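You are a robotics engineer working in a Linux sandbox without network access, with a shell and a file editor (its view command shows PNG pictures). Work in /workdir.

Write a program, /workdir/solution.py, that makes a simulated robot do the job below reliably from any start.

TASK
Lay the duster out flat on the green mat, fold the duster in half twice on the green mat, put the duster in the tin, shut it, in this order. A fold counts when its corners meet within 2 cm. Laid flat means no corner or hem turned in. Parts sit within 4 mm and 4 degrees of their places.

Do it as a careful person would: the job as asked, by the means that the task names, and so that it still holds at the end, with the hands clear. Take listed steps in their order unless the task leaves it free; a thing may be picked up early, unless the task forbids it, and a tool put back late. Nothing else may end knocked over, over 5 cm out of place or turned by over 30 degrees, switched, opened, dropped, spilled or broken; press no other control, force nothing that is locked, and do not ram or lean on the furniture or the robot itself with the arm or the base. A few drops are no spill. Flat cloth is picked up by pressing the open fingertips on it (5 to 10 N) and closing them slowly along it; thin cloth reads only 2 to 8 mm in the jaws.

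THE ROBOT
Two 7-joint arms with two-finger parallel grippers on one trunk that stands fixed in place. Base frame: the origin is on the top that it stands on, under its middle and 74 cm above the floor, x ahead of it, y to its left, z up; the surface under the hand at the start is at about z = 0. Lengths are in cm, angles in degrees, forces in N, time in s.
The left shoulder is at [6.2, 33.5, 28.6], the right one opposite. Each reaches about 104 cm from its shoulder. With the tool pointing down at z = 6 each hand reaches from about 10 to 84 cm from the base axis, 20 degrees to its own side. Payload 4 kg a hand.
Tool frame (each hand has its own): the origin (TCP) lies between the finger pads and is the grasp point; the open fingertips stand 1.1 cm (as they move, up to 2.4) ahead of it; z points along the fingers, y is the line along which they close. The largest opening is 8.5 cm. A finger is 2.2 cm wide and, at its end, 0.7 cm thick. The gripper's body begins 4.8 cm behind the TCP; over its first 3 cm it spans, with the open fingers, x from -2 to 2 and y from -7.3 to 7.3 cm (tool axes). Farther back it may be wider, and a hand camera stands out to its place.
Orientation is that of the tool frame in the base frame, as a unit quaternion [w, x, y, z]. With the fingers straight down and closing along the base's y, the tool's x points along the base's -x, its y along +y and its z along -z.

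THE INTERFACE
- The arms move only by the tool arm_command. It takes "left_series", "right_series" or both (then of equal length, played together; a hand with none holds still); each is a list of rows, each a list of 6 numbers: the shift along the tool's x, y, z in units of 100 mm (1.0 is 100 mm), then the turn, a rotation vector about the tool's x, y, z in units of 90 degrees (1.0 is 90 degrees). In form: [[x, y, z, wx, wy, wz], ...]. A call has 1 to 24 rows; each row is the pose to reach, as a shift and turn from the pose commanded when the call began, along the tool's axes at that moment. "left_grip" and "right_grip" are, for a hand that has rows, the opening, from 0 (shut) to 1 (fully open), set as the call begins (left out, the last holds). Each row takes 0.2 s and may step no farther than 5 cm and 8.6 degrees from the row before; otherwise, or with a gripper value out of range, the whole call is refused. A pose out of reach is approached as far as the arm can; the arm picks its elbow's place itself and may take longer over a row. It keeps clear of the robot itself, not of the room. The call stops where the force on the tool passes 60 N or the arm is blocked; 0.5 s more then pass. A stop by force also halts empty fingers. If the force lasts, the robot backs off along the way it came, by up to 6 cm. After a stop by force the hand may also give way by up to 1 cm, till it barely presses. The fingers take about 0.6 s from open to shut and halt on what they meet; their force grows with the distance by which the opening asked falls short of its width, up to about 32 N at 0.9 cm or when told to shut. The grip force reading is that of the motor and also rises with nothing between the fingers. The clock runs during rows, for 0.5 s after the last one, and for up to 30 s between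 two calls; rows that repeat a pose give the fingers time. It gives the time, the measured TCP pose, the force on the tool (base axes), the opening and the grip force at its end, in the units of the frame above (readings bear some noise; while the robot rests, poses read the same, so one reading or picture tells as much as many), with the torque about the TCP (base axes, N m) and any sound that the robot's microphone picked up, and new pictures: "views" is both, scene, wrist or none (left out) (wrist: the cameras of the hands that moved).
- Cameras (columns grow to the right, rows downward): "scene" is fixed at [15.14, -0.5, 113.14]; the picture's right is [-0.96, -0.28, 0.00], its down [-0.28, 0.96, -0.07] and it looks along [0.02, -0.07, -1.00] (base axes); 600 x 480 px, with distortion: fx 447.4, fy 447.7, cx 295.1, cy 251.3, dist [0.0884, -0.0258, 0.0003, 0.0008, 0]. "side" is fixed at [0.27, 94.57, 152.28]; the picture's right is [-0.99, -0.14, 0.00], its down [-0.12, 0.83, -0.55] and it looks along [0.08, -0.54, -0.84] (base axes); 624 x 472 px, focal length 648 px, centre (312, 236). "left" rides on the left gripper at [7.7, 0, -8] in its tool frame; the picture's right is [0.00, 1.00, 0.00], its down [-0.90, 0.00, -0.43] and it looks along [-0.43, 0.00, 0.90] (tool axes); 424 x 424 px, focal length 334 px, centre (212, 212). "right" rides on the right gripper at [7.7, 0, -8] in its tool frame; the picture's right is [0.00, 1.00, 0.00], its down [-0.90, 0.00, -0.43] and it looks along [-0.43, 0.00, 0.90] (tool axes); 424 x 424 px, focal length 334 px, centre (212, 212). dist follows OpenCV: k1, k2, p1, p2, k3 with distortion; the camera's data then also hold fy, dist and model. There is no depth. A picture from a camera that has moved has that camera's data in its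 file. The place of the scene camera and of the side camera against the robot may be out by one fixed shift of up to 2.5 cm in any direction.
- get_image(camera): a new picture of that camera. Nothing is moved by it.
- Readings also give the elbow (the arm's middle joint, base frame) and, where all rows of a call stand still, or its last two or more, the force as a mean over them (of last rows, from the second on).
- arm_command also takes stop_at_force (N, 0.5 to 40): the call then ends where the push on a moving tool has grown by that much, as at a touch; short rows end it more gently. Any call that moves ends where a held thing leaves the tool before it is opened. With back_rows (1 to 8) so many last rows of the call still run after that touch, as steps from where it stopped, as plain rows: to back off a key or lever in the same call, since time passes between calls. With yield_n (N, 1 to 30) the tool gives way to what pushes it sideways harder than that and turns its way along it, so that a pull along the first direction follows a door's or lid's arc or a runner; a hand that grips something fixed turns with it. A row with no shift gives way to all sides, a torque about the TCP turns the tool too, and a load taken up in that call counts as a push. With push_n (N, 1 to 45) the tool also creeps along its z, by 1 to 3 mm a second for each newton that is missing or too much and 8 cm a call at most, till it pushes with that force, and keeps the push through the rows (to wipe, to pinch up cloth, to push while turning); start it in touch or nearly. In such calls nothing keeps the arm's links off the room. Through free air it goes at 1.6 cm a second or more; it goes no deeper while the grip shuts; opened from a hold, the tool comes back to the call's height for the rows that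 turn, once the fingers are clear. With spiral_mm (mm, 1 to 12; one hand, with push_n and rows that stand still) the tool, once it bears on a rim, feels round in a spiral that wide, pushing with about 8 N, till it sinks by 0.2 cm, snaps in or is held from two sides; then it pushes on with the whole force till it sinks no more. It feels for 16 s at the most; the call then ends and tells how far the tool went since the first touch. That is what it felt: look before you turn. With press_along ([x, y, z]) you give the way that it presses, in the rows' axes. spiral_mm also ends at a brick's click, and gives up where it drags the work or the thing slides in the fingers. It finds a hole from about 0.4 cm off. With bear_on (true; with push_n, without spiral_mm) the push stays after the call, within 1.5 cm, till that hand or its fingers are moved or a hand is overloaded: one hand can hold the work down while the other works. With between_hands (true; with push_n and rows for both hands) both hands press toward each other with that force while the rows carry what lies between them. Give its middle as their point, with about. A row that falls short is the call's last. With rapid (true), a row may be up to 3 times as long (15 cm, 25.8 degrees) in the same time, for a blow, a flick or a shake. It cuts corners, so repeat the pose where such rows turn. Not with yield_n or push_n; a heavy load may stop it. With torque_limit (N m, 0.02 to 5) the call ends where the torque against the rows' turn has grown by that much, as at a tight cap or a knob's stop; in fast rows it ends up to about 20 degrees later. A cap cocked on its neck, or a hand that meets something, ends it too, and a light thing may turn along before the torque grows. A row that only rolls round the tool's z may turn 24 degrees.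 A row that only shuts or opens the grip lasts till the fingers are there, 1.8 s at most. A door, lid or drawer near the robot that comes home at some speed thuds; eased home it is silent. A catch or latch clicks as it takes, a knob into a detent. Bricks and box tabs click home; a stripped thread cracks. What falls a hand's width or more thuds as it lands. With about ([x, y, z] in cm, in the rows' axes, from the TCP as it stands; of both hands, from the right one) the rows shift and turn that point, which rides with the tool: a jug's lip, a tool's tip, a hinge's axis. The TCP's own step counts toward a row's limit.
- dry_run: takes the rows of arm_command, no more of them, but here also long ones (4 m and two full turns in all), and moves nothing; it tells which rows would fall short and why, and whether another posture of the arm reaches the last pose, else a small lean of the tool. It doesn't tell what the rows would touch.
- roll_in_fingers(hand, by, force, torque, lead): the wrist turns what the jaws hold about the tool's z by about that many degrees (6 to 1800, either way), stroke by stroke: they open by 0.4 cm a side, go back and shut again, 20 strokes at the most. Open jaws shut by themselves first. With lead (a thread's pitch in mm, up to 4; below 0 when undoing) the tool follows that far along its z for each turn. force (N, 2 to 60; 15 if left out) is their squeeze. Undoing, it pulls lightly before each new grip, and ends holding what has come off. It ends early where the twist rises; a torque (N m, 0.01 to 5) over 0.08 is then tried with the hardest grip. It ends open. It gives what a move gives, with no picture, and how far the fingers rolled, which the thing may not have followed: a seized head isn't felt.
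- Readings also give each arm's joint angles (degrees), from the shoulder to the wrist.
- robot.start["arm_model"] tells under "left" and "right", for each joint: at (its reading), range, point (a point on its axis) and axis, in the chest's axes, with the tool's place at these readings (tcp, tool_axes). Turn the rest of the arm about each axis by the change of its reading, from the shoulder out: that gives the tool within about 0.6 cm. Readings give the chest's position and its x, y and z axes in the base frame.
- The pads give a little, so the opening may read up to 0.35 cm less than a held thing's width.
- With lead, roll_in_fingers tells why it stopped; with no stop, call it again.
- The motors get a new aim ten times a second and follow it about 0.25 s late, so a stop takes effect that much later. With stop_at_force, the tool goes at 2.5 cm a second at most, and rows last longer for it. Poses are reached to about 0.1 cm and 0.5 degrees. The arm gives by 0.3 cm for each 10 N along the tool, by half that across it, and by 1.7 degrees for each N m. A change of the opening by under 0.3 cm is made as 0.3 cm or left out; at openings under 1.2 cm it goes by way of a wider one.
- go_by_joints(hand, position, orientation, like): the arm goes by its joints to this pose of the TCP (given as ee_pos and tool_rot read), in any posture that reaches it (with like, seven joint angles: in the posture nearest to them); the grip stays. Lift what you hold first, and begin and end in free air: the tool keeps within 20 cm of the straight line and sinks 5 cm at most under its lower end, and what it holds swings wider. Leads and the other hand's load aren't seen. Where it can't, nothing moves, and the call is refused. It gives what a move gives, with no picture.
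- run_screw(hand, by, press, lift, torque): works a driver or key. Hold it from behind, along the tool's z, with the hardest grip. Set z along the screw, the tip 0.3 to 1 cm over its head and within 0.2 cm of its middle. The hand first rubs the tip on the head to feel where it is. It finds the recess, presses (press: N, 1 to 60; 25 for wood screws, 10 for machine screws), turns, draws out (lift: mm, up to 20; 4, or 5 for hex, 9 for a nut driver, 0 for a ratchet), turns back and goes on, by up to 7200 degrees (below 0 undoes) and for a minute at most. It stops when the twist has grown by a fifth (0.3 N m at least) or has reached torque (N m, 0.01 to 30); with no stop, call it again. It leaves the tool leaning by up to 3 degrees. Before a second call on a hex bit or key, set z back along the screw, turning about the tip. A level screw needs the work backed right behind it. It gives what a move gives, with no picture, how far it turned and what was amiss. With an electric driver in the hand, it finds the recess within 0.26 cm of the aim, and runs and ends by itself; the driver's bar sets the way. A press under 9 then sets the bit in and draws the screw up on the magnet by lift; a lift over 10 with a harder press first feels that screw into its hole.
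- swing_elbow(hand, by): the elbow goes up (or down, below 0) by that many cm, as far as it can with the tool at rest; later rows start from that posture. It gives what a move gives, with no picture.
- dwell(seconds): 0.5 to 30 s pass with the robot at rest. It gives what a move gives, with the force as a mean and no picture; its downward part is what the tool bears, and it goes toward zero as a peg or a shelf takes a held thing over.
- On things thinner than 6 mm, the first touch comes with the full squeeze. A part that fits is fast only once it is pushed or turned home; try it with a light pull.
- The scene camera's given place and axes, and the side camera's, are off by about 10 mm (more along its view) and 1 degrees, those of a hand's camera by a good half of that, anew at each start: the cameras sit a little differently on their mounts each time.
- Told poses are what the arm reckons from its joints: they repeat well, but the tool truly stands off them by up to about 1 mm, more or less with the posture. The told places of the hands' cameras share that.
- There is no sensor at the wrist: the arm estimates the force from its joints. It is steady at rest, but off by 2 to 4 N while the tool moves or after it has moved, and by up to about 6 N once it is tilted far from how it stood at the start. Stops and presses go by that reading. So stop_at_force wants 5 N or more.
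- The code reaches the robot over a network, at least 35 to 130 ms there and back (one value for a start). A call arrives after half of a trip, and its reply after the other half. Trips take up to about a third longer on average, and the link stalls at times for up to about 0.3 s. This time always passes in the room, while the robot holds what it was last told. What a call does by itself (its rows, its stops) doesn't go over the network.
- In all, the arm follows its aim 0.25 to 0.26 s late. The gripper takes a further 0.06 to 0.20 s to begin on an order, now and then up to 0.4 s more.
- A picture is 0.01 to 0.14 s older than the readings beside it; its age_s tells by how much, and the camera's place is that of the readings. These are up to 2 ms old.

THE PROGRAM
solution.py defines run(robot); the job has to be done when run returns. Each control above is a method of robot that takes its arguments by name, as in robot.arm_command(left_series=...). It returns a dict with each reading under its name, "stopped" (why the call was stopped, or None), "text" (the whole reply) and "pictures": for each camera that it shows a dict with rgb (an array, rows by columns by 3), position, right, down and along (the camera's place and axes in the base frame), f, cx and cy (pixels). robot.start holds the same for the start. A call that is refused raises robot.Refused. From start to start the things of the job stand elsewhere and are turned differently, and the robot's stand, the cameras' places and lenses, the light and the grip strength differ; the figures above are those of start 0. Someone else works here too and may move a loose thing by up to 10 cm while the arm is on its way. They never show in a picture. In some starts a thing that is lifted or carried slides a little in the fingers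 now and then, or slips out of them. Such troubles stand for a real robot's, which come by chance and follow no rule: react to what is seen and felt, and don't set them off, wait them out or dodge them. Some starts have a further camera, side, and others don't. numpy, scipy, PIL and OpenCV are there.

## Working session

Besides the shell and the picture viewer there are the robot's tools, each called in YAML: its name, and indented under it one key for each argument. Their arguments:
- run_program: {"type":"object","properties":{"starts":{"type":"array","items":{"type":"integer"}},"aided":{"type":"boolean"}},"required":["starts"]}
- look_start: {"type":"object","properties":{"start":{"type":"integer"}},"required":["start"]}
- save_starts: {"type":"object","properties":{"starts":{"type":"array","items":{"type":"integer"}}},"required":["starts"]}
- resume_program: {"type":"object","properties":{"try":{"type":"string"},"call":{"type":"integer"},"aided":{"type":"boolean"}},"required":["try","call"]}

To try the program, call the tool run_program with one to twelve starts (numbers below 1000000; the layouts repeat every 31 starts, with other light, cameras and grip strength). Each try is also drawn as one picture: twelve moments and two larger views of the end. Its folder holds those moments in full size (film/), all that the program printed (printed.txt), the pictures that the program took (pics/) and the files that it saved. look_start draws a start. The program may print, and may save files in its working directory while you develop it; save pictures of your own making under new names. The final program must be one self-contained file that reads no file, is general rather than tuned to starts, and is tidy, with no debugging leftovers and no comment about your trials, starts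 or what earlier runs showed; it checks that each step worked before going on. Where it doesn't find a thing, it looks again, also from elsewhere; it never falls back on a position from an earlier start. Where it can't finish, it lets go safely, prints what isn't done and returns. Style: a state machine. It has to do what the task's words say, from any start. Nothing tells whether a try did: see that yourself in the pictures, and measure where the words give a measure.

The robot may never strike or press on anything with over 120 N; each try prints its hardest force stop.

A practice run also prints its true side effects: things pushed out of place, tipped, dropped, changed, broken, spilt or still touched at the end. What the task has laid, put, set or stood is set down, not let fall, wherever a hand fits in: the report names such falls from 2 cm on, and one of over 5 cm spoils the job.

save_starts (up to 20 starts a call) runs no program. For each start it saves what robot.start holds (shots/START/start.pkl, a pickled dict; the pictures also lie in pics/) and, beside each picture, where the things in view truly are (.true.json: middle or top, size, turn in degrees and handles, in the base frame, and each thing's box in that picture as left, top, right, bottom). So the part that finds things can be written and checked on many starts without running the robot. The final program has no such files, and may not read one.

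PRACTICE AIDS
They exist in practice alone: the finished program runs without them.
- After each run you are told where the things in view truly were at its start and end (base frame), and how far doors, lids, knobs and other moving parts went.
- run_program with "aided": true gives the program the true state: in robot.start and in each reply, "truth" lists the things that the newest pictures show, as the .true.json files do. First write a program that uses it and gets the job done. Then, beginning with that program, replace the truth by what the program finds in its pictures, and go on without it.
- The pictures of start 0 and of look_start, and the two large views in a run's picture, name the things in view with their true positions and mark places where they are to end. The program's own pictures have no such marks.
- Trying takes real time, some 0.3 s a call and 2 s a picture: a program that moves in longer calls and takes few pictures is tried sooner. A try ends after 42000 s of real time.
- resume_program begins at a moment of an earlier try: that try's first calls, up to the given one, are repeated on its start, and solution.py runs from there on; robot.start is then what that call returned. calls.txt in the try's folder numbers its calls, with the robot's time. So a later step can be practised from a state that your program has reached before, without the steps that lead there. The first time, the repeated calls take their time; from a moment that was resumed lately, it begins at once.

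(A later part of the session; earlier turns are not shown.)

```bash
cd /workdir; cat dev/arms.py dev/hands.py
```

```text
# ---------------------------------------------------------------- arms

MIRROR = {"left": np.ones(7), "right": np.array([-1, 1, -1, 1, -1, 1, -1])}
JOINT_LIMITS = np.array([175, 126, 175, 145, 175, 117, 175])
ELBOW_ROOM = 14.0
SWING_HEIGHT = 16.0
OPEN_SPACE = {"left": (30, 20, 25), "right": (32, -12, 25)}


class Trouble(Exception):
    """A step did not go as planned."""


class Arms:
    """Moves both hands through poses given in the base frame."""

    def __init__(self, robot):
        self.robot, self.reading = robot, robot.start
        self.boxes, self.shut = [], dict.fromkeys(HANDS, False)

    def tcp(self, hand):
        w, x, y, z = self.reading[hand + "_tool_rot"]
        return np.array(self.reading[hand + "_ee_pos"], float), Rot.from_quat([x, y, z, w]).as_matrix()

    def width(self, hand):
        return self.reading[hand + "_grip_width"]

    def holds(self, hand):
        """Whether the fingers are shut on something."""
        return self.shut[hand] and self.width(hand) > 0.015

    def force(self, hand):
        return np.array(self.reading[hand + "_wrist_force"], float)

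    def angles(self, hand):
        return self.reading[hand + "_joint angles"] * MIRROR[hand]

    def where(self, hand):
        """The hand's pose, with its yaw counted the way the last joint has turned."""
        place, rot = self.tcp(hand)
        p = pose(place + TCP_TO_TIP * rot[:, 2], place[2] + TCP_TO_TIP * rot[2, 2], 0,
                 np.degrees(np.arccos(np.clip(-rot[2, 2], -1, 1))), heading(-rot[:, 2]))
        p[3] = heading((lean_matrix(p[None])[0].T @ rot)[:, 0])
        p[3] += 360 * np.round((posture(hand, p)[0][0, 6] - self.angles(hand)[6]) / 360)
        return p

    def balls(self, hand):
        return arm_balls(hand, self.where(hand), self.reading[hand + "_elbow"])

    def trace(self, routes, step=3.5, turn=7.5):
        """Evenly spaced poses from where the hands are through their waypoints."""
        ways = {h: [self.where(h)] + list(np.atleast_2d(r)) for h, r in routes.items()}
        legs = max(map(len, ways.values()))
        ways = np.array([w + w[-1:] * (legs - len(w)) for w in ways.values()])
        rows = []
        for a, b in zip(ways.swapaxes(0, 1)[:-1], ways.swapaxes(0, 1)[1:]):
            lean = np.linalg.norm(np.vstack([a, b])[:, 4:], axis=1).max()
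            spin = np.linalg.norm((b - a)[:, 3:], axis=1).max() * (1 + lean / 220)
            shift = np.linalg.norm((b - a)[:, :3], axis=1).max() + TCP_TO_TIP * np.radians(spin) / 2
            n = int(np.ceil(max(shift / step, spin / turn, 1)))
            rows += [a + (b - a) * k / n for k in range(1, n + 1)]
        return dict(zip(routes, np.array(rows).swapaxes(0, 1)))

    def series(self, hand, poses):
        place, rot = self.tcp(hand)
        places, rots = frames(poses)
        turns = Rot.from_matrix(rot.T @ rots).as_rotvec(degrees=True)
        return np.c_[(places - place) @ rot / 10, turns / 90].tolist()

    def play(self, rows, grip=None, views="none", **options):
        """Runs rows of poses, in as many calls as they need; False if a call was stopped."""
        count = len(next(iter(rows.values())))
        self.shut.update({h: opening == 0 for h, opening in (grip or {}).items()})
        for part in np.array_split(np.arange(count), -(-count // 24)):
            call = {h + "_series": self.series(h, r[part]) for h, r in rows.items()}
            call.update({h + "_grip": min(opening / FULL_OPENING, 1) for h, opening in (grip or {}).items()})
            self.reading = self.robot.arm_command(views=views if part[-1] == count - 1 else "none", **call, **options)
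            stopped = self.reading["stopped"] or ""
            self.shut.update({h: False for h in HANDS if "thing left the tool" in stopped and h + " hand" in stopped})
            if stopped or "out of reach" in self.reading["text"]:
                return False
        return True

    def move(self, routes, step=3.5, turn=7.5, **options):
        return self.play(self.trace(routes, step, turn), **options)

    def hold(self, hands, rows, **options):
        return self.play({h: np.tile(self.where(h), (rows, 1)) for h in hands}, **options)

    def margin(self, rows):
        """Smallest gap (cm) along rows of poses; near joint limits count as small gaps."""
        balls = {h: arm_balls(h, rows[h]) if h in rows else self.balls(h) for h in HANDS}
        gaps = [ball_gap(balls["left"], balls["right"])]
        for hand, poses in rows.items():
            gaps += [clearance(hand, poses, self.boxes), 1 + joint_margin(hand, poses) / 3]
        return np.min(gaps, axis=0)

    def steer(self, routes, fixed_end=True, step=2.5):
        """Poses along the routes, with the hands leaned and turned where they lack room."""
        plain = {h: np.vstack([self.where(h), r]) for h, r in self.trace(routes, step, 7.5).items()}
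        rows = dict(plain)
        for mind_other in (False, True):
            for hand in rows:
                other = arm_balls(OTHER[hand], rows[OTHER[hand]]) if OTHER[hand] in rows else self.balls(OTHER[hand])
                if OTHER[hand] in rows and not mind_other:
                    other = None
                if room_for(hand, rows[hand], self.boxes, other)[2:].min(initial=np.inf) < SAFE_GAP - 0.7:
                    rows[hand] = swerve(hand, plain[hand], self.boxes, other, fixed_end)
        return {h: r[1:] for h, r in rows.items()}

    def set_posture(self, hand, p):
        """Takes the arm to pose p with its elbow straight up."""
        place, rot = frames(p)
        angles = posture(hand, p)[0][0] * MIRROR[hand]
        x, y, z, w = Rot.from_matrix(rot[0]).as_quat()
        self.reading = self.robot.go_by_joints(hand=hand, position=place[0].tolist(),
                                               orientation=[float(w), float(x), float(y), float(z)],
                                               like=angles.tolist())

    def touch(self, hand, p, force=5):
        """Lowers a hand toward pose p till it meets something; False if it meets nothing."""
        return not self.move({hand: p}, step=0.5, stop_at_force=force)

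    def press(self, hand, poses, push, **options):
        """Runs rows of poses with the hand pushing straight down."""
        return self.play({hand: np.array(poses)}, push_n=float(np.clip(push, 2, 40)),
                         press_along=(-self.tcp(hand)[1][2]).tolist(), **options)

    def bear_on(self, hand, p, opening, push):
        """Sets the fingertips on what lies at pose p; gives the force reading that stands for no push."""
        self.move({hand: [p + 4 * UP, p + UP]}, step=2.5, grip={hand: opening})
        zero = np.clip(self.force(hand)[2], -1, 4)
        self.touch(hand, p - 1.6 * UP)
        self.press(hand, [self.where(hand)] * 2, zero + push)
        return zero

    def pinch(self, hand, p, opening, push, inward=None):
        """Presses the open fingertips down at pose p and closes them along what they stand on.

        If inward is given, the finger on that side pins the layers and the other pushes their edges up to it.
        """
        def close(width, force, shift):
            self.press(hand, [self.where(hand) + pose(shift, 0, 0)] * 3, zero + force, grip={hand: width})

        zero, across, stages = self.bear_on(hand, p, opening, push), np.zeros(2), 1
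        if inward is not None:
            across, stages = unit(inward), round((opening - 1.4) / 0.7)
        for width in np.linspace(opening, 1.4, stages + 1)[1:]:
            close(width, push, across * (opening - 1.4) / stages / 2)
        close(0.5, 4, 0.3 * across)
        close(0, 3, 0.15 * unit(p[3]))
        self.hold([hand], 1)
        self.move({hand: self.where(hand) + 0.6 * UP})
        return self.holds(hand)

    def glide(self, routes, fixed_end=True, step=3.5, **options):
        """Moves along routes with the hands leaned as they need; a way without room is refused."""
        rows = self.trace(self.steer(routes, fixed_end, step), 4.4, 7.9)
        if self.margin(rows)[2:].min(initial=np.inf) < -1.0:
            raise Trouble("there is no room for the arms")
        return self.play(rows, **options)

    def strain(self, hand, poses):
        """Whether the elbow would come near a wall along poses, and whether the arm would leave its usual posture."""
        angles, elbows = foresee(hand, self.angles(hand), poses)
        _, lift, roll, _, _, wrist, _ = angles[-1]
        return (min(box.gap(elbows).min() for box in self.boxes) < ELBOW_ROOM,
                abs(roll) > np.clip(25 + 1.5 * lift, 25, 70) or wrist < 0 or (abs(angles) > JOINT_LIMITS - 2).any())

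    def retreat(self, hand):
        """Takes a hand that is hemmed in up and aside, by the way that has most room and strains the arm least."""
        def merit(rows):
            angles, elbows = foresee(hand, self.angles(hand), rows[hand])
            gaps = np.min([self.margin(rows), *(box.gap(elbows) - ELBOW_ROOM / 2 for box in self.boxes)], axis=0)
            beyond = np.maximum(abs(angles) - JOINT_LIMITS, 0).max()
            return np.minimum(gaps, SAFE_GAP).mean() - beyond / 2 - dist(rows[hand][-1, :3], OPEN_SPACE[hand]) / 20

        start = self.where(hand)
        ways = [self.trace({hand: [start + 1.5 * UP, start + pose(10 * unit(way), rise, 0)]}, 2.0)
                for way, rise in product(range(0, 360, 45), (4, 10))]
        self.play(max(ways, key=merit), stop_at_force=15)

    def swing(self, hand, goal, **options):
        """Takes an empty hand to a pose by the arm's joints, which sets the elbow straight again."""
        def room(stops):
            centres, radii = swept_balls(hand, np.vstack([self.angles(hand), posture(hand, stops)[0]]))
            gaps = [(box.gap(centres) - radii).min() for box in self.boxes]
            return min(2.0, *gaps, *room_for(hand, stops, self.boxes, self.balls(OTHER[hand]))[:-1])

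        start = self.where(hand)
        if start[2] < SWING_HEIGHT - 1:
            self.glide({hand: start + UP * (SWING_HEIGHT - start[2])}, fixed_end=False)
        end = goal + UP * max(SWING_HEIGHT - goal[2], 0)
        middle = (self.where(hand) + end) / 2
        stops = max([[end]] + [[middle + pose((x, 0), z, 0), end] for z in (4, 14) for x in (0, 8, -8)], key=room)
        if room(stops) < 0:
            return False
        try:
            for stop in stops:
                self.set_posture(hand, stop)
        except self.robot.Refused:
            return False
        return self.glide({hand: goal}, **options)

    def way(self, hand, goal, height=11.0):
        """Rows from a hand to a pose, over what stands on the table and round the robot."""
        start = self.where(hand)
        near = dist(start[:2], goal[:2]) < 7
        rise, drop = (p + UP * max(0 if near else height - p[2], 0) for p in (start, goal))
        middle, best = (rise + drop) / 2, None
        for x, y, z in ((0, 0, 0), (10, 0, 6), (20, 0, 8), (10, -12, 6), (10, 12, 6), (0, 0, 16)):
            route = [rise, middle + [x, y, z, 0, 0, 0], drop, goal]
            route = [b for a, b in zip([start] + route, route) if dist(a, b) > 0.01] or [goal]
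            rows = self.trace(self.steer({hand: route}, step=4.0), 4.4, 7.9)
            gaps = self.margin(rows)
            merit = gaps[1:].min(initial=SAFE_GAP) - min(gaps[0], gaps[-1], SAFE_GAP)
            if best is None or merit > best[0]:
                best = merit, rows if gaps[1:].min(initial=SAFE_GAP) > -1.0 else None
            if merit > -1.2:
                break
        return best[1]

    def travel(self, hand, goal, **options):
        """Takes an empty hand to a pose."""
        rows = self.way(hand, goal)
        if rows and not any(self.strain(hand, rows[hand])) and self.play(rows, **options):
            return
        if not self.swing(hand, goal, **options):
            rows = self.way(hand, goal)
            if not rows or self.strain(hand, rows[hand])[0] or not self.play(rows, **options):
                raise Trouble(f"the {hand} hand does not get through")


# ---------------------------------------------------------------- taking hold of cloth

# How far in from the edge the fingers stand, their opening and push, by how much the ridge that they gather is
# turned from the inward direction, and how far along that ridge they are set off. Two fingers on the cloth gather
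# its top layer alone; to gather all, one stands on the mat beside it, lower by the layers' thickness. The hand may be
# turned by up to the leeway where it lacks room.
Pinch = namedtuple("Pinch", "depth opening push askew aside layers leeway", defaults=[0, 0.0, 0.0, 24])
ON_TOP = Pinch(3.0, 3.6, 7.5)
AT_HEM = Pinch(2.0, 3.6, 7.5)
AT_CORNER = Pinch(1.7, 4.0, 7.0, 45, 3.7, leeway=10)
AT_CREASE = Pinch(1.1, 3.6, 7.5, 90, layers=0.25)
AT_PACKET = Pinch(2.0, 6.4, 15.0, 90, layers=0.6)
PRESSING = Pinch(4.0, 0.6, 5.0, leeway=66)
LEANS = np.array([pose((0, 0), 0, 0, lean, toward) for lean in (12, 26) for toward in range(0, 360, 45)] + [0 * UP])
# The hand that takes an edge by its faces: how far it reaches in, its opening, its tilt about the edge, its lean along
# it, and its roll while it goes in under the raised corner.
SCOOP_DEPTH, SCOOP_OPENING, SCOOP_TILT, SCOOP_LEAN, SCOOP_ROLL = 3.5, 7.0, -45.0, 15.0, 32.0
# How far from the crease it goes in, where it begins to comb the layers out, and the slots that it closes to for that.
SCOOP_ENTRY, COMB_START, COMB_SLOTS = 4.8, 6.8, (0.7, 0.5, 0.38)
# Its depth, height and tilt on the way in, and on the way out if it has got nothing.
ENTRY_PATH = ((-13, 9, -12), (-4, 2.5, -38), (-1.5, 1.3, SCOOP_TILT), (SCOOP_DEPTH, 1.3, SCOOP_TILT))
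EXIT_PATH = ((-1, 1.5, -42), (-3, 5, -30), (-3, 11, 0))
# The hand that raises the corner: how far from the crease it pinches, and how it turns and leans to make way.
RAISE_ASIDE, RAISE_TURN, RAISE_LEAN = 0.9, -25.0, np.array([34.0, -14.0])
# Its distance from the edge and from the crease, its height, and the share of that turn and lean.
RAISE_PATH = ((2.8, 1.1, 2.5, 0.3), (3.3, 1.5, 4.3, 0.65), (4.0, 2.0, 6.0, 1))
LOWER_PATH = ((3.3, 1.6, 4.6, 1), (2.8, 1.1, 2.6, 1))
LEAVE_PATH = ((5, 0.5, 5.5, 1), (9, -1, 12, 0.7))


def edge_on(place, z, inward, opening, tilt, roll=0.0):
    """The pose of the right hand, tilted about an edge, that has its outer fingertip at a place and height."""
    along, way = np.r_[unit(inward - 90), 0], np.r_[unit(inward), 0]
    turns = Rot.from_rotvec([-tilt * along, SCOOP_LEAN * way, roll * UP[:3]], degrees=True)
    side, across, body = (turns[0] * turns[1] * turns[2]).apply([along, way, UP[:3]])
    drawn_back = FINGER_LINK - np.sqrt(FINGER_LINK**2 - max(opening / 2 - FINGER, 0)**2)
    middle = np.r_[place, z] + opening / 2 * across - drawn_back * body
    p = pose(middle, middle[2], 0, np.degrees(np.arccos(body[2])), heading(body))
    p[3] = heading(lean_matrix(p[None])[0].T @ side)
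    return unwound("right", p)


class Hands:
    """The ways in which a hand takes, carries and lets go of cloth."""

    def __init__(self, arms, eyes, scene):
        self.arms, self.eyes, self.scene = arms, eyes, scene
        self.wary = True

    def options(self, hand, tip, pinch, later=()):
        """Poses with both fingertips level for a pinch at a tip, the best first, and their costs.

        later holds the (place, turn) pairs that the hand is to go on to.
        """
        axis = tip.inward + pinch.askew
        spot = tip.place + pinch.depth * unit(tip.inward) + pinch.aside * unit(axis)
        twists = np.linspace(-pinch.leeway, pinch.leeway, 5 if pinch.leeway > 10 else 3)
        side, twist, lean = np.array(list(product((0, 180), twists, range(-22, 33, 6)))).T
        heights = 0.3 + self.scene.support(spot) + 1.1 * np.sin(np.radians(abs(lean)))
        poses = unwound(hand, [pose(spot, z, axis + s + t, l, axis + t) for z, s, t, l in zip(heights, side, twist, lean)])
        room = np.minimum(room_for(hand, poses, self.arms.boxes), room_for(hand, poses + 9 * UP, self.arms.boxes) + 1)
        cost = (twist / max(pinch.leeway, 24))**2 + (lean / 14)**2 + (pinch.aside > 0) * (np.minimum(lean, 0) / 6)**2
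        cost = cost + 2 * np.maximum(1.5 - room, 0)**2
        for (xy, turn), yaw in product(later, np.unique(poses[:, 3])):
            ends = pose(xy, 2.5, yaw + turn) + LEANS
            cramped = max(2 - room_for(hand, ends, self.arms.boxes).max(), 0)
            cost[poses[:, 3] == yaw] += (roll_excess(hand, xy, yaw + turn) / 8)**2 + cramped**2 / 2
        return poses[cost.argsort()], np.sort(cost)

    def nearer_hand(self, tip, pinch, later, rather):
        """The hand that can best work alone at a tip, its pose there and the cost of that."""
        best = {hand: [column[0] for column in self.options(hand, tip, pinch, later)] for hand in HANDS}
        hand = min(HANDS, key=lambda h: best[h][1] + 2 * (h != rather))
        return hand, *best[hand]

    def hover(self, hand, p, opening):
        """Takes the hand over pose p, with its camera nearly above the fingertips' place, and looks."""
        over = np.array([p + pose(-back * unit(p[3]), 11, 0) for back in (5, 2.5, 0)])
        room = room_for(hand, over, self.arms.boxes, self.arms.balls(OTHER[hand]))
        self.arms.travel(hand, over[np.minimum(room, 1.5).argmax()], grip={hand: opening})
        return Outline([self.eyes.snap(hand, close=True)], p[:2], 9, blue_hides=self.scene.tin.outside(p) > 0)

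    def compare(self, close, outline):
        """Gives a step up if the duster has been moved since it was planned, but not twice running."""
        self.wary = not (self.wary and close.differs(outline))
        if not self.wary:
            raise Trouble("the duster is not where it was")

    def take(self, hand, p, tip, pinch, outline):
        """Looks again at a tip of the outline and pinches the cloth there."""
        for attempt in range(3):
            close = self.hover(hand, p, pinch.opening)
            again = close.tip_near(tip.place, 2.5) if tip.quality > 0 else None
            if again is not None:
                p = p + pose(again.place - tip.place, 0, 0)
                tip = again
            elif attempt == 0 and not self.arms.holds(OTHER[hand]):
                self.compare(close, outline)
            if self.arms.pinch(hand, p, pinch.opening, pinch.push + attempt):
                return
            self.back_off(hand, p, tip.inward, pinch.opening)
            p, pinch = p + pose(0.8 * unit(tip.inward), 0, 0), pinch._replace(opening=pinch.opening + 0.5)
        raise Trouble("the duster does not come into the fingers")

    def take_layers(self, hand, inside, inward, pinch, outline):
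        """Pinches all layers at a fold, which lies straight outward from a place inside the outline."""
        def upon(seen):
            spot = seen.rim_toward(inside, inward + 180) + pinch.depth * unit(inward)
            tilt = np.degrees(pinch.layers / (pinch.opening + FINGER))
            return unwound(hand, pose(spot, 0.5, inward - 90, tilt, inward + 180))

        p, least = upon(outline), 0.7 * pinch.layers - 0.13
        for attempt in range(4):
            close = self.hover(hand, p, pinch.opening)
            if attempt == 0:
                self.compare(close, outline)
            p = upon(close) if close.area > 20 else p
            if self.arms.pinch(hand, p, pinch.opening, pinch.push, inward) and self.arms.width(hand) > least:
                return
            self.back_off(hand, p, inward, pinch.opening)
            pinch = pinch._replace(depth=pinch.depth + 0.1, opening=pinch.opening + 0.2)
        raise Trouble("the duster does not come into the fingers")

    def back_off(self, hand, p, inward, opening):
        """Lets go after a pinch at pose p, stroking outward what it has pushed in."""
        self.arms.hold([hand], 2, grip={hand: opening})
        self.arms.move({hand: [p + UP, p + pose(-2 * unit(inward), 1, 0), p + 6 * UP]}, step=1.5)

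    def scoop(self, outline, shape, aside):
        """Takes all layers at a shape's near edge by their faces, so far aside of its crease; gives the edge's place.

        The left hand raises the crease's corner. The right goes in beneath it and slides along under the edge.
        """
        def reaching(aside, depth=SCOOP_DEPTH, z=1.3, opening=SCOOP_OPENING, tilt=SCOOP_TILT, roll=0):
            return edge_on(corner + depth * way + aside * side, z, shape.yaw, opening, tilt, roll)

        def raising(path):
            return [np.r_[corner + depth * way + off * side, z, yaw + share * RAISE_TURN, share * RAISE_LEAN @ shape.axes()]
                    for depth, off, z, share in path]

        def close(aside, *widths):
            for width in widths:
                arms.play({"right": np.tile(reaching(aside, opening=max(width, 0.3)), (3, 1))}, grip={"right": width})

        def comb():
            """Draws the layers out through a narrowing slot; False if that pulls the crease from the left hand."""
            close(COMB_START, 4.5, 2.5)
            for slot in COMB_SLOTS:
                arms.move({"right": reaching(COMB_START, opening=1.3)}, step=1.2, grip={"right": 1.3})
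                close(COMB_START, slot)
                arms.move({"right": reaching(aside, opening=slot)}, step=0.6, stop_at_force=8)
                arms.hold(["right"], 2, grip={"right": 1.3})
                if not arms.holds("left"):
                    return False
            return True

        arms, (way, side) = self.arms, shape.axes()
        edge = outline.rim_toward(shape.at(0, aside - FOLDED / 2), shape.yaw + 180)
        corner = edge - aside * side
        entry = [reaching(SCOOP_ENTRY, depth, z, tilt=tilt, roll=SCOOP_ROLL) for depth, z, tilt in ENTRY_PATH]
        arms.travel("right", entry[0], grip={"right": SCOOP_OPENING})
        self.take_layers("left", corner + 6 * way + RAISE_ASIDE * side, shape.yaw, AT_CREASE, outline)
        yaw = arms.where("left")[3]
        self.make_sure(arms.move({"left": raising(RAISE_PATH)}, step=1.0, turn=4), "left")
        under = (arms.move({"right": entry[1:3]}, step=2.0, stop_at_force=15)
                 and arms.move({"right": entry[3]}, step=1.0, stop_at_force=15))
        slide = [reaching((SCOOP_ENTRY + COMB_START) / 2, roll=0.6 * SCOOP_ROLL), reaching(COMB_START, roll=7)]
        arms.move({"left": raising(LOWER_PATH), "right": slide if under else entry[0]}, step=0.8, turn=4)
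        combed = under and comb()
        arms.hold(["left"], 2, grip={"left": 2.4})
        arms.move({"left": raising(LEAVE_PATH)})
        if combed:
            close(aside, 0)
        self.scene.park("left")
        if not arms.holds("right") or arms.width("right") < 0.15:
            if under:
                close(aside, 2.5)
                arms.move({"right": [reaching(aside, depth, z, 2.5, tilt) for depth, z, tilt in EXIT_PATH]}, step=1.2)
            raise Trouble("the duster's edge does not come between the fingers")
        return edge

    def make_sure(self, arrived, *hands):
        """Makes sure that hands which carry the duster have arrived and still hold it."""
        if not all(self.arms.holds(hand) for hand in hands):
            raise Trouble("the duster slipped out of the fingers")
        if not arrived:
            raise Trouble("the hands were stopped on their way")

    def carry(self, routes, step=2.5, **options):
        self.make_sure(self.arms.glide(routes, fixed_end=False, step=step, **options), *routes)

    def lift(self, *hands):
        try:
            self.arms.glide({hand: self.arms.where(hand) + 10 * UP for hand in hands}, fixed_end=False)
        except Trouble:
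            for hand in hands:
                self.arms.retreat(hand)


class Pair:
    """Both hands holding the duster, on a line that runs from the right hand to the left."""

    def __init__(self, hands, tips, pinches, later):
        """Plans the grips; later holds, by hand, the (place, turn) pairs that it is to go on to."""
        self.hands, self.arms, self.tips, self.pinches = hands, hands.arms, tips, pinches
        self.along = nearest(heading(tips["left"].place - tips["right"].place), 45)
        (lefts, left_cost), (rights, right_cost) = (hands.options(h, tips[h], pinches[h], later[h]) for h in HANDS)
        i, k, apart = np.indices((10, 10, 3)).reshape(3, -1) * [[1], [1], [12]]
        leaning = rights[k] + np.outer(apart, pose((0, 0), 0, 0, 1, self.along + 180))
        gaps = [ball_gap(arm_balls("left", lefts[i] + z * UP), arm_balls("right", leaning)) for z in (0, 9)]
        cramped = np.maximum(1.5 - np.min(gaps + [room_for("right", leaning, self.arms.boxes) + 1], axis=0), 0)
        cost = left_cost[i] + right_cost[k] + 2 * cramped**2 + (apart / 16)**2
        best = cost.argmin()
        self.cost, self.apart, self.poses = cost[best], apart[best], {"left": lefts[i[best]], "right": rights[k[best]]}

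    def take(self, outline):
        arms = self.arms
        self.hands.scene.park("left")
        self.hands.take("right", self.poses["right"], self.tips["right"], self.pinches["right"], outline)
        self.hands.carry({"right": arms.where("right") + pose((0, 0), 0.4, 0, self.apart, self.along + 180)})
        self.hands.take("left", self.poses["left"], self.tips["left"], self.pinches["left"], outline)
        left, right = (arms.where(hand) for hand in HANDS)
        self.middle, self.span = (left + right)[:2] / 2, dist(left[:2], right[:2])
        self.along = nearest(heading((left - right)[:2]), self.along)
        self.yaws = {"left": left[3] - self.along, "right": right[3] - self.along}
        self.apart = np.clip(1.5 * (20 - self.span), 0, 16)

    def routes(self, stops):
        """Poses for stops of (middle, height, heading of the line, lean to its left)."""
        return {hand: [pose(middle + side * self.span / 2 * unit(along), z, along + self.yaws[hand], lean, along + 90)
                       + pose((0, 0), 0, 0, side * self.apart, along) for middle, z, along, lean in stops]
                for hand, side in (("left", 1), ("right", -1))}

    def go(self, stops, **options):
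        self.hands.carry(self.routes(stops), **options)
        self.middle, _, self.along, _ = stops[-1]

    def stretch(self, most):
        """Draws the hands apart till the cloth between them is taut."""
        goal = self.arms.where("left") + pose((most - self.span) * unit(self.along), 0, 0)
        self.arms.move({"left": goal}, step=0.35, stop_at_force=5)
        self.span = dist(*(self.arms.where(hand)[:2] for hand in HANDS))
        self.apart = np.clip(1.5 * (20 - self.span), 0, 16)

    def release(self, ahead=0.0):
        """Opens the fingers a little, strokes the freed edge down to the line's left and lifts the hands."""
        self.arms.hold(HANDS, 3, grip=dict.fromkeys(HANDS, 2.3))
        if ahead:
            way = unit(self.along + 90)
            self.arms.glide({hand: [self.arms.where(hand) * (1 - UP) + pose(d * way, z, 0) for d, z in ((1.5, 1.0), (ahead, 0.7))]
                             for hand in HANDS}, fixed_end=False, step=1.2)
        self.hands.lift(*HANDS)
```

```bash
cd /workdir; cat dev/fold.py dev/tin.py dev/s18.py dev/s17.py dev/cloth.py; cat mk.sh
```

```text
# ---------------------------------------------------------------- folding

# Distance before the end, height and lean of the hands while they lay the hanging halves down.
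DRAPE_PATH = ((19.7, 15, 15), (18.4, 12.9, 15), (14.4, 11.7, 15), (10, 9.4, 17), (5, 5.3, 21), (0, 1.0, 25))
# Where the hands end that, against the mat's middle.
DRAPE_END = np.array([15.0, -1.9])
# Share of the way, height as a share of it, and tilt of the hand that takes one end of the strip over to the other.
FLIP_PATH = ((0.03, 0.12, -39), (0.18, 0.3, -25), (0.5, 0.41, -5), (0.75, 0.35, 8), (0.95, 0.2, 12), (1, 0.05, 13))
# Distance, height and tilt of the open hand that then strokes the end down and leaves.
FLIP_STROKE = ((-0.5, 2.0, 8), (1.0, 1.7, 2), (3.8, 1.5, 0), (3.8, 5, 0), (0, 12, 0))
# How far from the crease that hand holds the end, and how far short of the other end it lets go.
FLIP_ASIDE, FLIP_SHORT = 9.3, 4.35
# That leaves the upper half a little long, for it draws back when the folded duster is lifted.
OVERHANG = 0.2


def fold_sheet(hands, outline, tips):
    """Lifts the duster along its middle line, turns it by a quarter and lays the hanging halves down together."""
    mat = hands.scene.mat
    corners = np.array([tip.place for tip in tips])
    near, *_, far = sorted((corners + np.roll(corners, 1, 0)) / 2, key=lambda middle: middle @ unit(mat.yaw))
    along = heading(far - near)
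    near, far = (outline.rim_toward((near + far) / 2, along + turn) for turn in (180, 0))
    later = {hand: [(mat.at(*DRAPE_END + [0, side * SIDE / 2]), mat.yaw + 90 - along)] for hand, side in zip(HANDS, (1, -1))}
    pair = Pair(hands, {"right": Tip(near, along, 0), "left": Tip(far, along + 180, 0)}, dict.fromkeys(HANDS, AT_HEM), later)
    pair.take(outline)
    pair.go([(pair.middle, 15, pair.along, 0), (mat.at(*DRAPE_END - [9, 0]), 15, mat.yaw + 50, -5)])
    pair.go([(mat.at(*DRAPE_END - [before, 0]), z, mat.yaw + 90, -lean) for before, z, lean in DRAPE_PATH], step=2.0)
    pair.release()
    hands.scene.duster = mat.at(*DRAPE_END - [5, 0])


def straighten_strip(spreader, outline, strip):
    """Draws out the end of the strip's crease that falls shortest."""
    ends = [(outline.farthest(strip.yaw + turn).place, strip.at(*strip.size * [side, -1] / 2), strip.yaw + turn + 180)
            for side, turn in ((1, -45), (-1, -135))]
    place, corner, inward = max(ends, key=lambda end: dist(*end[:2]))
    spreader.tug(outline, Tip(place, inward, 0), corner - place, curl=0.5)


def fold_strip(hands, outline, strip):
    """Takes the right end of the once folded duster over onto its left end."""
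    arms, way = hands.arms, strip.yaw
    near = hands.scoop(outline, strip, FLIP_ASIDE)
    start, end = near + SCOOP_DEPTH * unit(way), outline.rim_toward(near + FOLDED * unit(way), way) - FLIP_SHORT * unit(way)
    route = [edge_on(start + share * (end - start), 1.1 + z * dist(start, end), way, 0.3, tilt) for share, z, tilt in FLIP_PATH]
    hands.make_sure(arms.move({"right": route}, step=1.5, turn=5), "right")
    arms.hold(["right"], 3, grip={"right": 3.4})
    arms.move({"right": [edge_on(end + d * unit(way), z, way, 3.4, tilt) for d, z, tilt in FLIP_STROKE]}, step=1.2)
    hands.scene.duster = strip.centre + SIDE / 4 * unit(way)


# ---------------------------------------------------------------- the tin

# Distance before the end, height and lean of the hand while it draws the hanging packet in over the tin's rim.
STOW_PATH = ((19, 19, 0), (18.5, 15, 0), (13, 13.5, 0), (8, 10, 0), (3, 5.8, -6), (0, 3, -14), (0, 1.6, -16))
KNOB_GRIP = 1.7
SEATED = 4.3


def free_place(tin, home, lid, zones):
    """The place nearest to home where the tin is out of some zones, and how much better it is than its own."""
    def overlap(box, other):
        return max(1 - min(other.outside(box.rim()).min(), box.outside(other.corners()).min()), 0)

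    def cost(box):
        between = Rect((box.centre + tin.centre) / 2, (box.yaw + tin.yaw) / 2, TIN_SIDE)
        return (dist(box.centre, home.centre) + abs(box.yaw - yaw) / 6
                + 12 * sum(overlap(box, zone) for zone in zones)
                + 200 * (sum(overlap(box, solid) for solid in (lid, *ROOM[:2])) + overlap(between, lid)))

    yaw = nearest(home.yaw, tin.yaw, 90)
    shifts = product(range(-6, 25, 2), range(-26, 9, 2), (0, nearest(zones[0].yaw - yaw, 0, 90)))
    best = min((Rect(home.centre + [x, y], yaw + turn, TIN_SIDE, TIN_HEIGHT) for x, y, turn in shifts), key=cost)
    return best, cost(tin) - cost(best)


def move_tin(arms, scene, goal):
    """Takes the tin by a wall and sets it down at goal."""
    hand, tin = "right", scene.tin
    turn, reach = goal.yaw - tin.yaw, (TIN_SIDE - TIN_WALL) / 2
    out = tin.yaw + np.repeat([0, 90, 180, 270], 2)
    poses = unwound(hand, [pose(tin.centre + reach * unit(a), 2.2, a + side) for a, side in zip(out, [90, -90] * 4)])
    ends = np.array([turned(p, goal.centre + reach * unit(a + turn), turn) for a, p in zip(out, poses)])
    room = np.minimum(room_for(hand, poses, ROOM), room_for(hand, ends, ROOM))
    best = (np.minimum(room, 5) - abs(poses[:, 3] - arms.where(hand)[3]) / 200).argmax()
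    p, end = poses[best], ends[best]
    arms.travel(hand, p + 5 * UP, grip={hand: 3.6})
    if arms.move({hand: p}, step=1.0, stop_at_force=8):
        arms.hold([hand], 2, grip={hand: 0})
    if arms.holds(hand):
        arms.move({hand: [p + 1.2 * UP, end + 1.2 * UP]}, step=1.5, turn=5)
        arms.touch(hand, arms.where(hand) - 1.6 * UP, 6)
        tin.centre, tin.yaw = goal.centre + (arms.where(hand) - end)[:2], goal.yaw
    arms.hold([hand], 2, grip={hand: 3.0})
    arms.move({hand: arms.where(hand) + 9 * UP})


def take_packet(hands, outline, packet):
    """Pinches the folded duster at the middle of its second fold; gives how much of it that takes up."""
    hands.scene.park("left")
    hands.take_layers("right", packet.centre, packet.yaw + 180, AT_PACKET, outline)
    return AT_PACKET.depth + AT_PACKET.opening / 2


def stow_packet(hands, outline, packet):
    """Lifts the folded duster by its second fold and draws it into the tin."""
    def route(way):
        end = tin.centre + last * unit(way)
        return [pose(end - before * unit(way), z, way + grip, lean, way) for before, z, lean in STOW_PATH]

    scene, arms, tin, hand = hands.scene, hands.arms, hands.scene.tin, "right"
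    last = min(FOLDED / 2 + 0.7 - take_packet(hands, outline, packet), 4.2)
    p = arms.where(hand)
    grip = nearest(90, p[3] - packet.yaw, 180)
    hands.carry({hand: [pose(p[:2] - back * unit(packet.yaw), z, p[3]) + [0, 0, 0, 0, *(share * p[4:])]
                        for back, z, share in ((1, 5, 0.7), (3, 11, 0.3), (3, 19, 0))]})
    scene.mind(scene.lid)
    scene.duster = tin.centre
    way = min(nearest(tin.yaw + np.arange(0, 360, 90), packet.yaw),
              key=lambda way: ((way - packet.yaw) / 120)**2 + max(3 - room_for(hand, route(way), arms.boxes).min(), 0))
    for _ in range(3):
        way, aim = nearest(tin.yaw, way, 90), tin.centre
        hands.carry({hand: pose(aim - 4 * unit(way), 19, way + grip)})
        if scene.follow(tin, [hands.eyes.snap(hand)]) > 0.2 and dist(tin.centre, aim) < 2:
            break
    way = nearest(tin.yaw, way, 90)
    hands.carry({hand: route(way)[:2]})
    hands.carry({hand: route(way)[2:]}, step=1.2, stop_at_force=12)
    arms.move({hand: [arms.where(hand) + pose(1.2 * unit(way), 0.3, 0)] * 3}, grip={hand: arms.width(hand) + 2.4})
    hands.lift(hand)
    scene.mind(tin, scene.lid)


def lies_in_tin(sight, tin):
    """Whether the duster is seen inside the tin, with nothing of it on or over the rim."""
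    chart = Chart([sight], "yellow", tin.centre, 16, 0.15, z=TIN_HEIGHT, blue_hides=False)
    depth = tin.outside(chart.xy[chart.mask])
    inside, over = ((depth < -TIN_WALL).sum() * chart.cell**2, (depth > -TIN_WALL / 2).sum() * chart.cell**2)
    return inside > 80 and over < 0.6


def take_knob(arms, scene, knob, above, yaws, goal, turn=0.0):
    """Comes down on the lid's knob from a height and grips it, with the hand that has most room up to goal."""
    yaws, leans = np.array(list(product(yaws, range(-20, 21, 5)))).T
    heights = KNOB_GRIP + 1.1 * np.sin(np.radians(abs(leans)))
    plans = []
    for hand in HANDS:
        poses = unwound(hand, [pose(knob, z, yaw, lean, yaw) for z, yaw, lean in zip(heights, yaws, leans)])
        ends = np.array([turned(p, goal, turn) for p in poses]) + SEATED * UP
        room = np.min([room_for(hand, q, ROOM) for q in (poses, (poses + ends) / 2, ends)], axis=0)
        cost = (2 * np.maximum(2 - room, 0)**2 + (leans / 10)**2 + 3 * (hand == "left")
                + abs(poses[:, 3] - arms.where(hand)[3]) / 200)
        plans.append((cost.min(), hand, poses[cost.argmin()]))
    _, hand, p = min(plans, key=lambda plan: plan[0])
    scene.park(OTHER[hand])
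    arms.travel(hand, p + above * UP, grip={hand: 5.6})
    if arms.touch(hand, p, 7):
        arms.move({hand: arms.where(hand) + 0.4 * UP})
    arms.hold([hand], 2, grip={hand: 0})
    if arms.width(hand) < 2:
        leave_knob(arms, hand)
        raise Trouble("the lid's knob does not come into the fingers")
    return hand


def leave_knob(arms, hand):
    arms.hold([hand], 2, grip={hand: 5.6})
    arms.move({hand: arms.where(hand) + 8 * UP})


def set_lid_down(arms, hand, place, turn=0.0):
    """Takes the lid, if it is still held, to a free place and sets it down there."""
    lifted = arms.where(hand) * (1 - UP) + max(arms.where(hand)[2] + 1.5, KNOB_GRIP + SEATED + 3) * UP
    over = turned(lifted, place, turn)
    if arms.holds(hand) and arms.move({hand: [lifted, over]}, step=2.5, turn=5):
        arms.touch(hand, over * (1 - UP) + (KNOB_GRIP - 1.2) * UP, 9)


def put_lid_on(arms, scene):
    """Takes the lid by its knob and presses it onto the tin; True if it went home, else it is taken back."""
    tin, lid = scene.tin, scene.lid
    turn = nearest(tin.yaw - lid.yaw, 0, 90)
    hand = take_knob(arms, scene, lid.centre, 4, range(0, 360, 15), tin.centre, turn)
    start = arms.where(hand)
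    seat = turned(start, tin.centre, turn) + SEATED * UP
    carried = arms.move({hand: [start + (SEATED + 1.8) * UP, seat + 1.8 * UP]}, step=2.5, turn=5)
    zero = np.clip(arms.force(hand)[2], -4, 4)
    home = carried and arms.touch(hand, seat - 0.9 * UP, 6) and abs(arms.where(hand)[2] - seat[2]) < 0.25
    if home:
        arms.press(hand, [arms.where(hand)] * 3, zero + 10)
    else:
        set_lid_down(arms, hand, lid.centre, -turn)
    leave_knob(arms, hand)
    return home


def take_lid_off(arms, scene, knob):
    """Takes a lid that lies askew on the tin, or leans on it, back to where it lay before."""
    tin = scene.tin
    slope = heading([tin.outside(knob + step) - tin.outside(knob - step) for step in np.eye(2)])
    hand = take_knob(arms, scene, knob, 9, slope + np.add.outer([0, 180], [-15, 0, 15]).ravel(), scene.lid.centre)
    set_lid_down(arms, hand, scene.lid.centre)
    leave_knob(arms, hand)

STARTS=[1114,1088,1093,1098,1103,1108,1113,1087,1092,1097,1102,1107]
def idx(): return STARTS.index(startno()) if startno() in STARTS else startno()%12
LIMIT.update(t=700,real=2350)
watch(None,'straighten_strip',True); watch(Spreader,'rub_out',True); watch(Job,'start_over',True); watch(Outline,'ruffled')
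_begin=begin
def begin(robot):
    global AT_PACKET,STOW_PATH
    i=idx(); AT_PACKET=AT_PACKET._replace(push=(12.,19.)[i//2%2])
    if i%2: STOW_PATH=[(b,z,l) for (b,z,_),l in zip(STOW_PATH,(0,-10,-25,-32,-32,-32,-30))]
    job=_begin(robot); note('>> S',i%2,AT_PACKET.push); return job
_stow=Job.stow
def _stow2(self):
    LIMIT['look']=1
    try: return _stow(self)
    finally: LIMIT['look']=0
Job.stow=_stow2

LIMIT.update(t=1500,real=7500)
watch(None,'straighten_strip',True); watch(Spreader,'rub_out',True); watch(Job,'start_over',True)
_stow=Job.stow
def _stow2(self):
    LIMIT['look']=1
    try: return _stow(self)
    finally: LIMIT['look']=0
Job.stow=_stow2


# ---------------------------------------------------------------- the duster's outline

SIDE = 27.8
HEM, DIAGONAL = 27.3, 39.1
FOLDED = SIDE / 2 + 0.2
RIM_STEP = 0.1


class Tip:
    """A point of the outline that juts out; quality tells how much it looks like a plain corner."""

    def __init__(self, place, inward, quality):
        self.place, self.inward, self.quality = place, inward, quality


def line_through(points):
    """Middle of points and their direction, from the first to the last."""
    middle = points.mean(0)
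    along = np.linalg.svd(points - middle, full_matrices=False)[2][0]
    return middle, along * np.sign(along @ (points[-1] - points[0]))


def cross(a, b):
    return a[..., 0] * b[..., 1] - a[..., 1] * b[..., 0]


class Outline(Chart):
    """The duster as seen from above: its rim, anticlockwise in even steps, and its tips."""

    def __init__(self, sights, centre, reach, z=0.3, blue_hides=True):
        super().__init__(sights, "yellow", centre, reach, RIM_STEP, z, blue_hides)
        self.keep_largest(RIM_STEP)
        self.sights, self.tips, self.open = sights, [], np.zeros(len(self.rim), bool)
        if self.area > 4:
            rim = gaussian_filter1d(self.rim[::-1], 1.5, axis=0, mode="wrap")
            walked = np.r_[0, np.linalg.norm(np.diff(rim, axis=0), axis=1).cumsum()]
            self.rim = np.c_[tuple(np.interp(np.arange(0, walked[-1], RIM_STEP), walked, c) for c in rim.T)]
            self.open = self.read(cv2.erode(np.uint8(self.seen | self.mask), self.disc(0.4), borderValue=0), self.rim) > 0
            self.centre = self.xy[self.mask].mean(0)
            self.find_tips()

    def stretch(self, first, last):
        return np.arange(first, last) % len(self.rim)

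    def find_tips(self):
        before, after = self.rim - np.roll(self.rim, 12, 0), np.roll(self.rim, -12, 0) - self.rim
        turn = np.degrees(np.arctan2(cross(before, after), (before * after).sum(1)))
        for i in np.flatnonzero((turn > 32) & (turn == maximum_filter1d(turn, 25, mode="wrap"))):
            if not self.open[self.stretch(i - 20, i + 20)].all():
                continue
            (a, to_tip), (b, away) = (line_through(self.rim[self.stretch(i + k, i + k + 17)]) for k in (-21, 5))
            angle = 180 - np.degrees(np.arctan2(cross(to_tip, away), to_tip @ away))
            apex = a + to_tip * cross(b - a, away) / max(cross(to_tip, away), 0.2)
            blunt = np.linalg.norm(self.rim[self.stretch(i - 5, i + 6)] - apex, axis=1).min()
            quality = np.exp(-((angle - 88) / 26)**2 - (max(blunt - 0.2, 0) / 0.3)**2)
            self.tips.append(Tip(apex if blunt < 0.4 else self.rim[i], heading(away - to_tip), quality))

    def fit(self, size):
        """The rectangle of a size whose sides follow most of the outline without cutting through it."""
        rim, half = self.rim[self.open | (self.open.sum() < 30)][::3], np.asarray(size) / 2
        tries = []
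        for yaw in range(0, 180, 2):
            axes = np.array([unit(yaw), unit(yaw + 90)])
            along = self.rim @ axes.T
            tries += [Rect(np.array(c) @ axes, yaw, size) for c in product(*zip(along.min(0) + half, along.max(0) - half))]
        gaps = np.array([rect.outside(rim) for rect in tries])
        best = tries[(np.exp(-(gaps / 0.5)**2) - 2 * (gaps > 0.8)).sum(1).argmax()]
        v = least_squares(lambda v: Rect(v[:2], v[2], size).outside(rim), np.r_[best.centre, best.yaw],
                          loss="cauchy", f_scale=0.3, max_nfev=20).x
        return Rect(v[:2], v[2], size)

    def tip_near(self, place, within):
        """The most corner-like tip near a place, if there is one."""
        return max((t for t in self.tips if dist(t.place, place) < within), key=lambda t: t.quality, default=None)

    def corner_tips(self, rect):
        """The tips at a rectangle's corners; where none is seen, the corner or the outline's nearest point stands in."""
        tips = []
        for k, corner in enumerate(rect.corners()):
            tip, gaps = self.tip_near(corner, 3.5), np.linalg.norm(self.rim - corner, axis=1)
            place = tip.place if tip and tip.quality > 0.3 else self.rim[gaps.argmin()] if self.open[gaps.argmin()] else corner
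            tips.append(Tip(place, rect.yaw + 225 + 90 * k, tip.quality + 0.01 if tip else 0))
        return tips

    def share(self, rect):
        """The duster's area against a rectangle's, counting what is hidden of the rectangle as covered."""
        hidden = ~self.seen & ~self.mask & (rect.outside(self.xy) < 0)
        return (self.area + hidden.sum() * self.cell**2) / rect.size.prod()

    def farthest(self, direction):
        """The point of the outline that lies farthest in a direction."""
        place = self.rim[(self.rim @ unit(direction)).argmax()]
        return Tip(place, heading(self.centre - place), 0)

    def rim_toward(self, place, direction):
        """Where a line from a place inside the outline leaves it."""
        offsets = self.rim - place
        return self.rim[(offsets @ unit(direction) / np.linalg.norm(offsets, axis=1)).argmax()]

    def between(self, a, b):
        """The length of the rim between two places on it, the shorter way round."""
        steps = abs(np.subtract(*(np.linalg.norm(self.rim - place, axis=1).argmin() for place in (a, b))))
        return min(steps, len(self.rim) - steps) * RIM_STEP

    def misfit(self, rect):
        """How far (cm) the outline falls short of a rectangle at the most, and how far it juts out of it."""
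        gaps = rect.outside(self.rim[self.open])
        return -gaps.min(initial=0), gaps.max(initial=0)

    def ruffled(self, rect):
        """Whether a loose edge or a ridge shows well inside a rectangle."""
        shading = np.min([sight.shading(self.xy, 0.9, self.cell) for sight in self.sights], axis=0)
        return np.percentile(shading[rect.outside(self.xy) < -2], 99) > 0.22

    def flaws(self, tips):
        """By how much (cm) the diagonals between four tips fall short, and the outline bulges beyond them."""
        corners = np.array([tip.place for tip in tips])
        sides = np.roll(corners, -1, 0) - corners
        beyond = cross(self.rim[self.open][:, None] - corners, sides) / np.maximum(np.linalg.norm(sides, axis=1), 1)
        return DIAGONAL - np.linalg.norm(corners[:2] - corners[2:], axis=1).min(), beyond.max(initial=0)

    def differs(self, earlier):
        """Whether this outline, as far as it is seen, is not where an earlier one was."""
        rims = [self.rim[self.open][::5], earlier.rim[earlier.open][::5]]
        rims[1] = rims[1][self.read(cv2.erode(np.uint8(self.seen), self.disc(1.0)), rims[1]) > 0]
        rims[0] = rims[0][earlier.read(cv2.erode(np.uint8(earlier.seen), self.disc(1.0)), rims[0]) > 0]
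        if not len(self.rim):
            return True
        gaps = np.hstack([np.linalg.norm(a[:, None] - b[::3], axis=-1).min(1) for a, b in zip(rims, (earlier.rim, self.rim))])
        return len(gaps) > 0 and np.mean(gaps > 1.5) > 0.35
cd /workdir/dev; cat core.py sight.py cloth.py arms.py eyes.py scene.py hands.py flat.py fold.py tin.py main.py > ../final.py
if [ -n "$1" ]; then cat ../final.py spy.py x3.py $1.py > ../solution.py; else cp ../final.py ../solution.py; fi; cd ..; python3 -m py_compile solution.py
```

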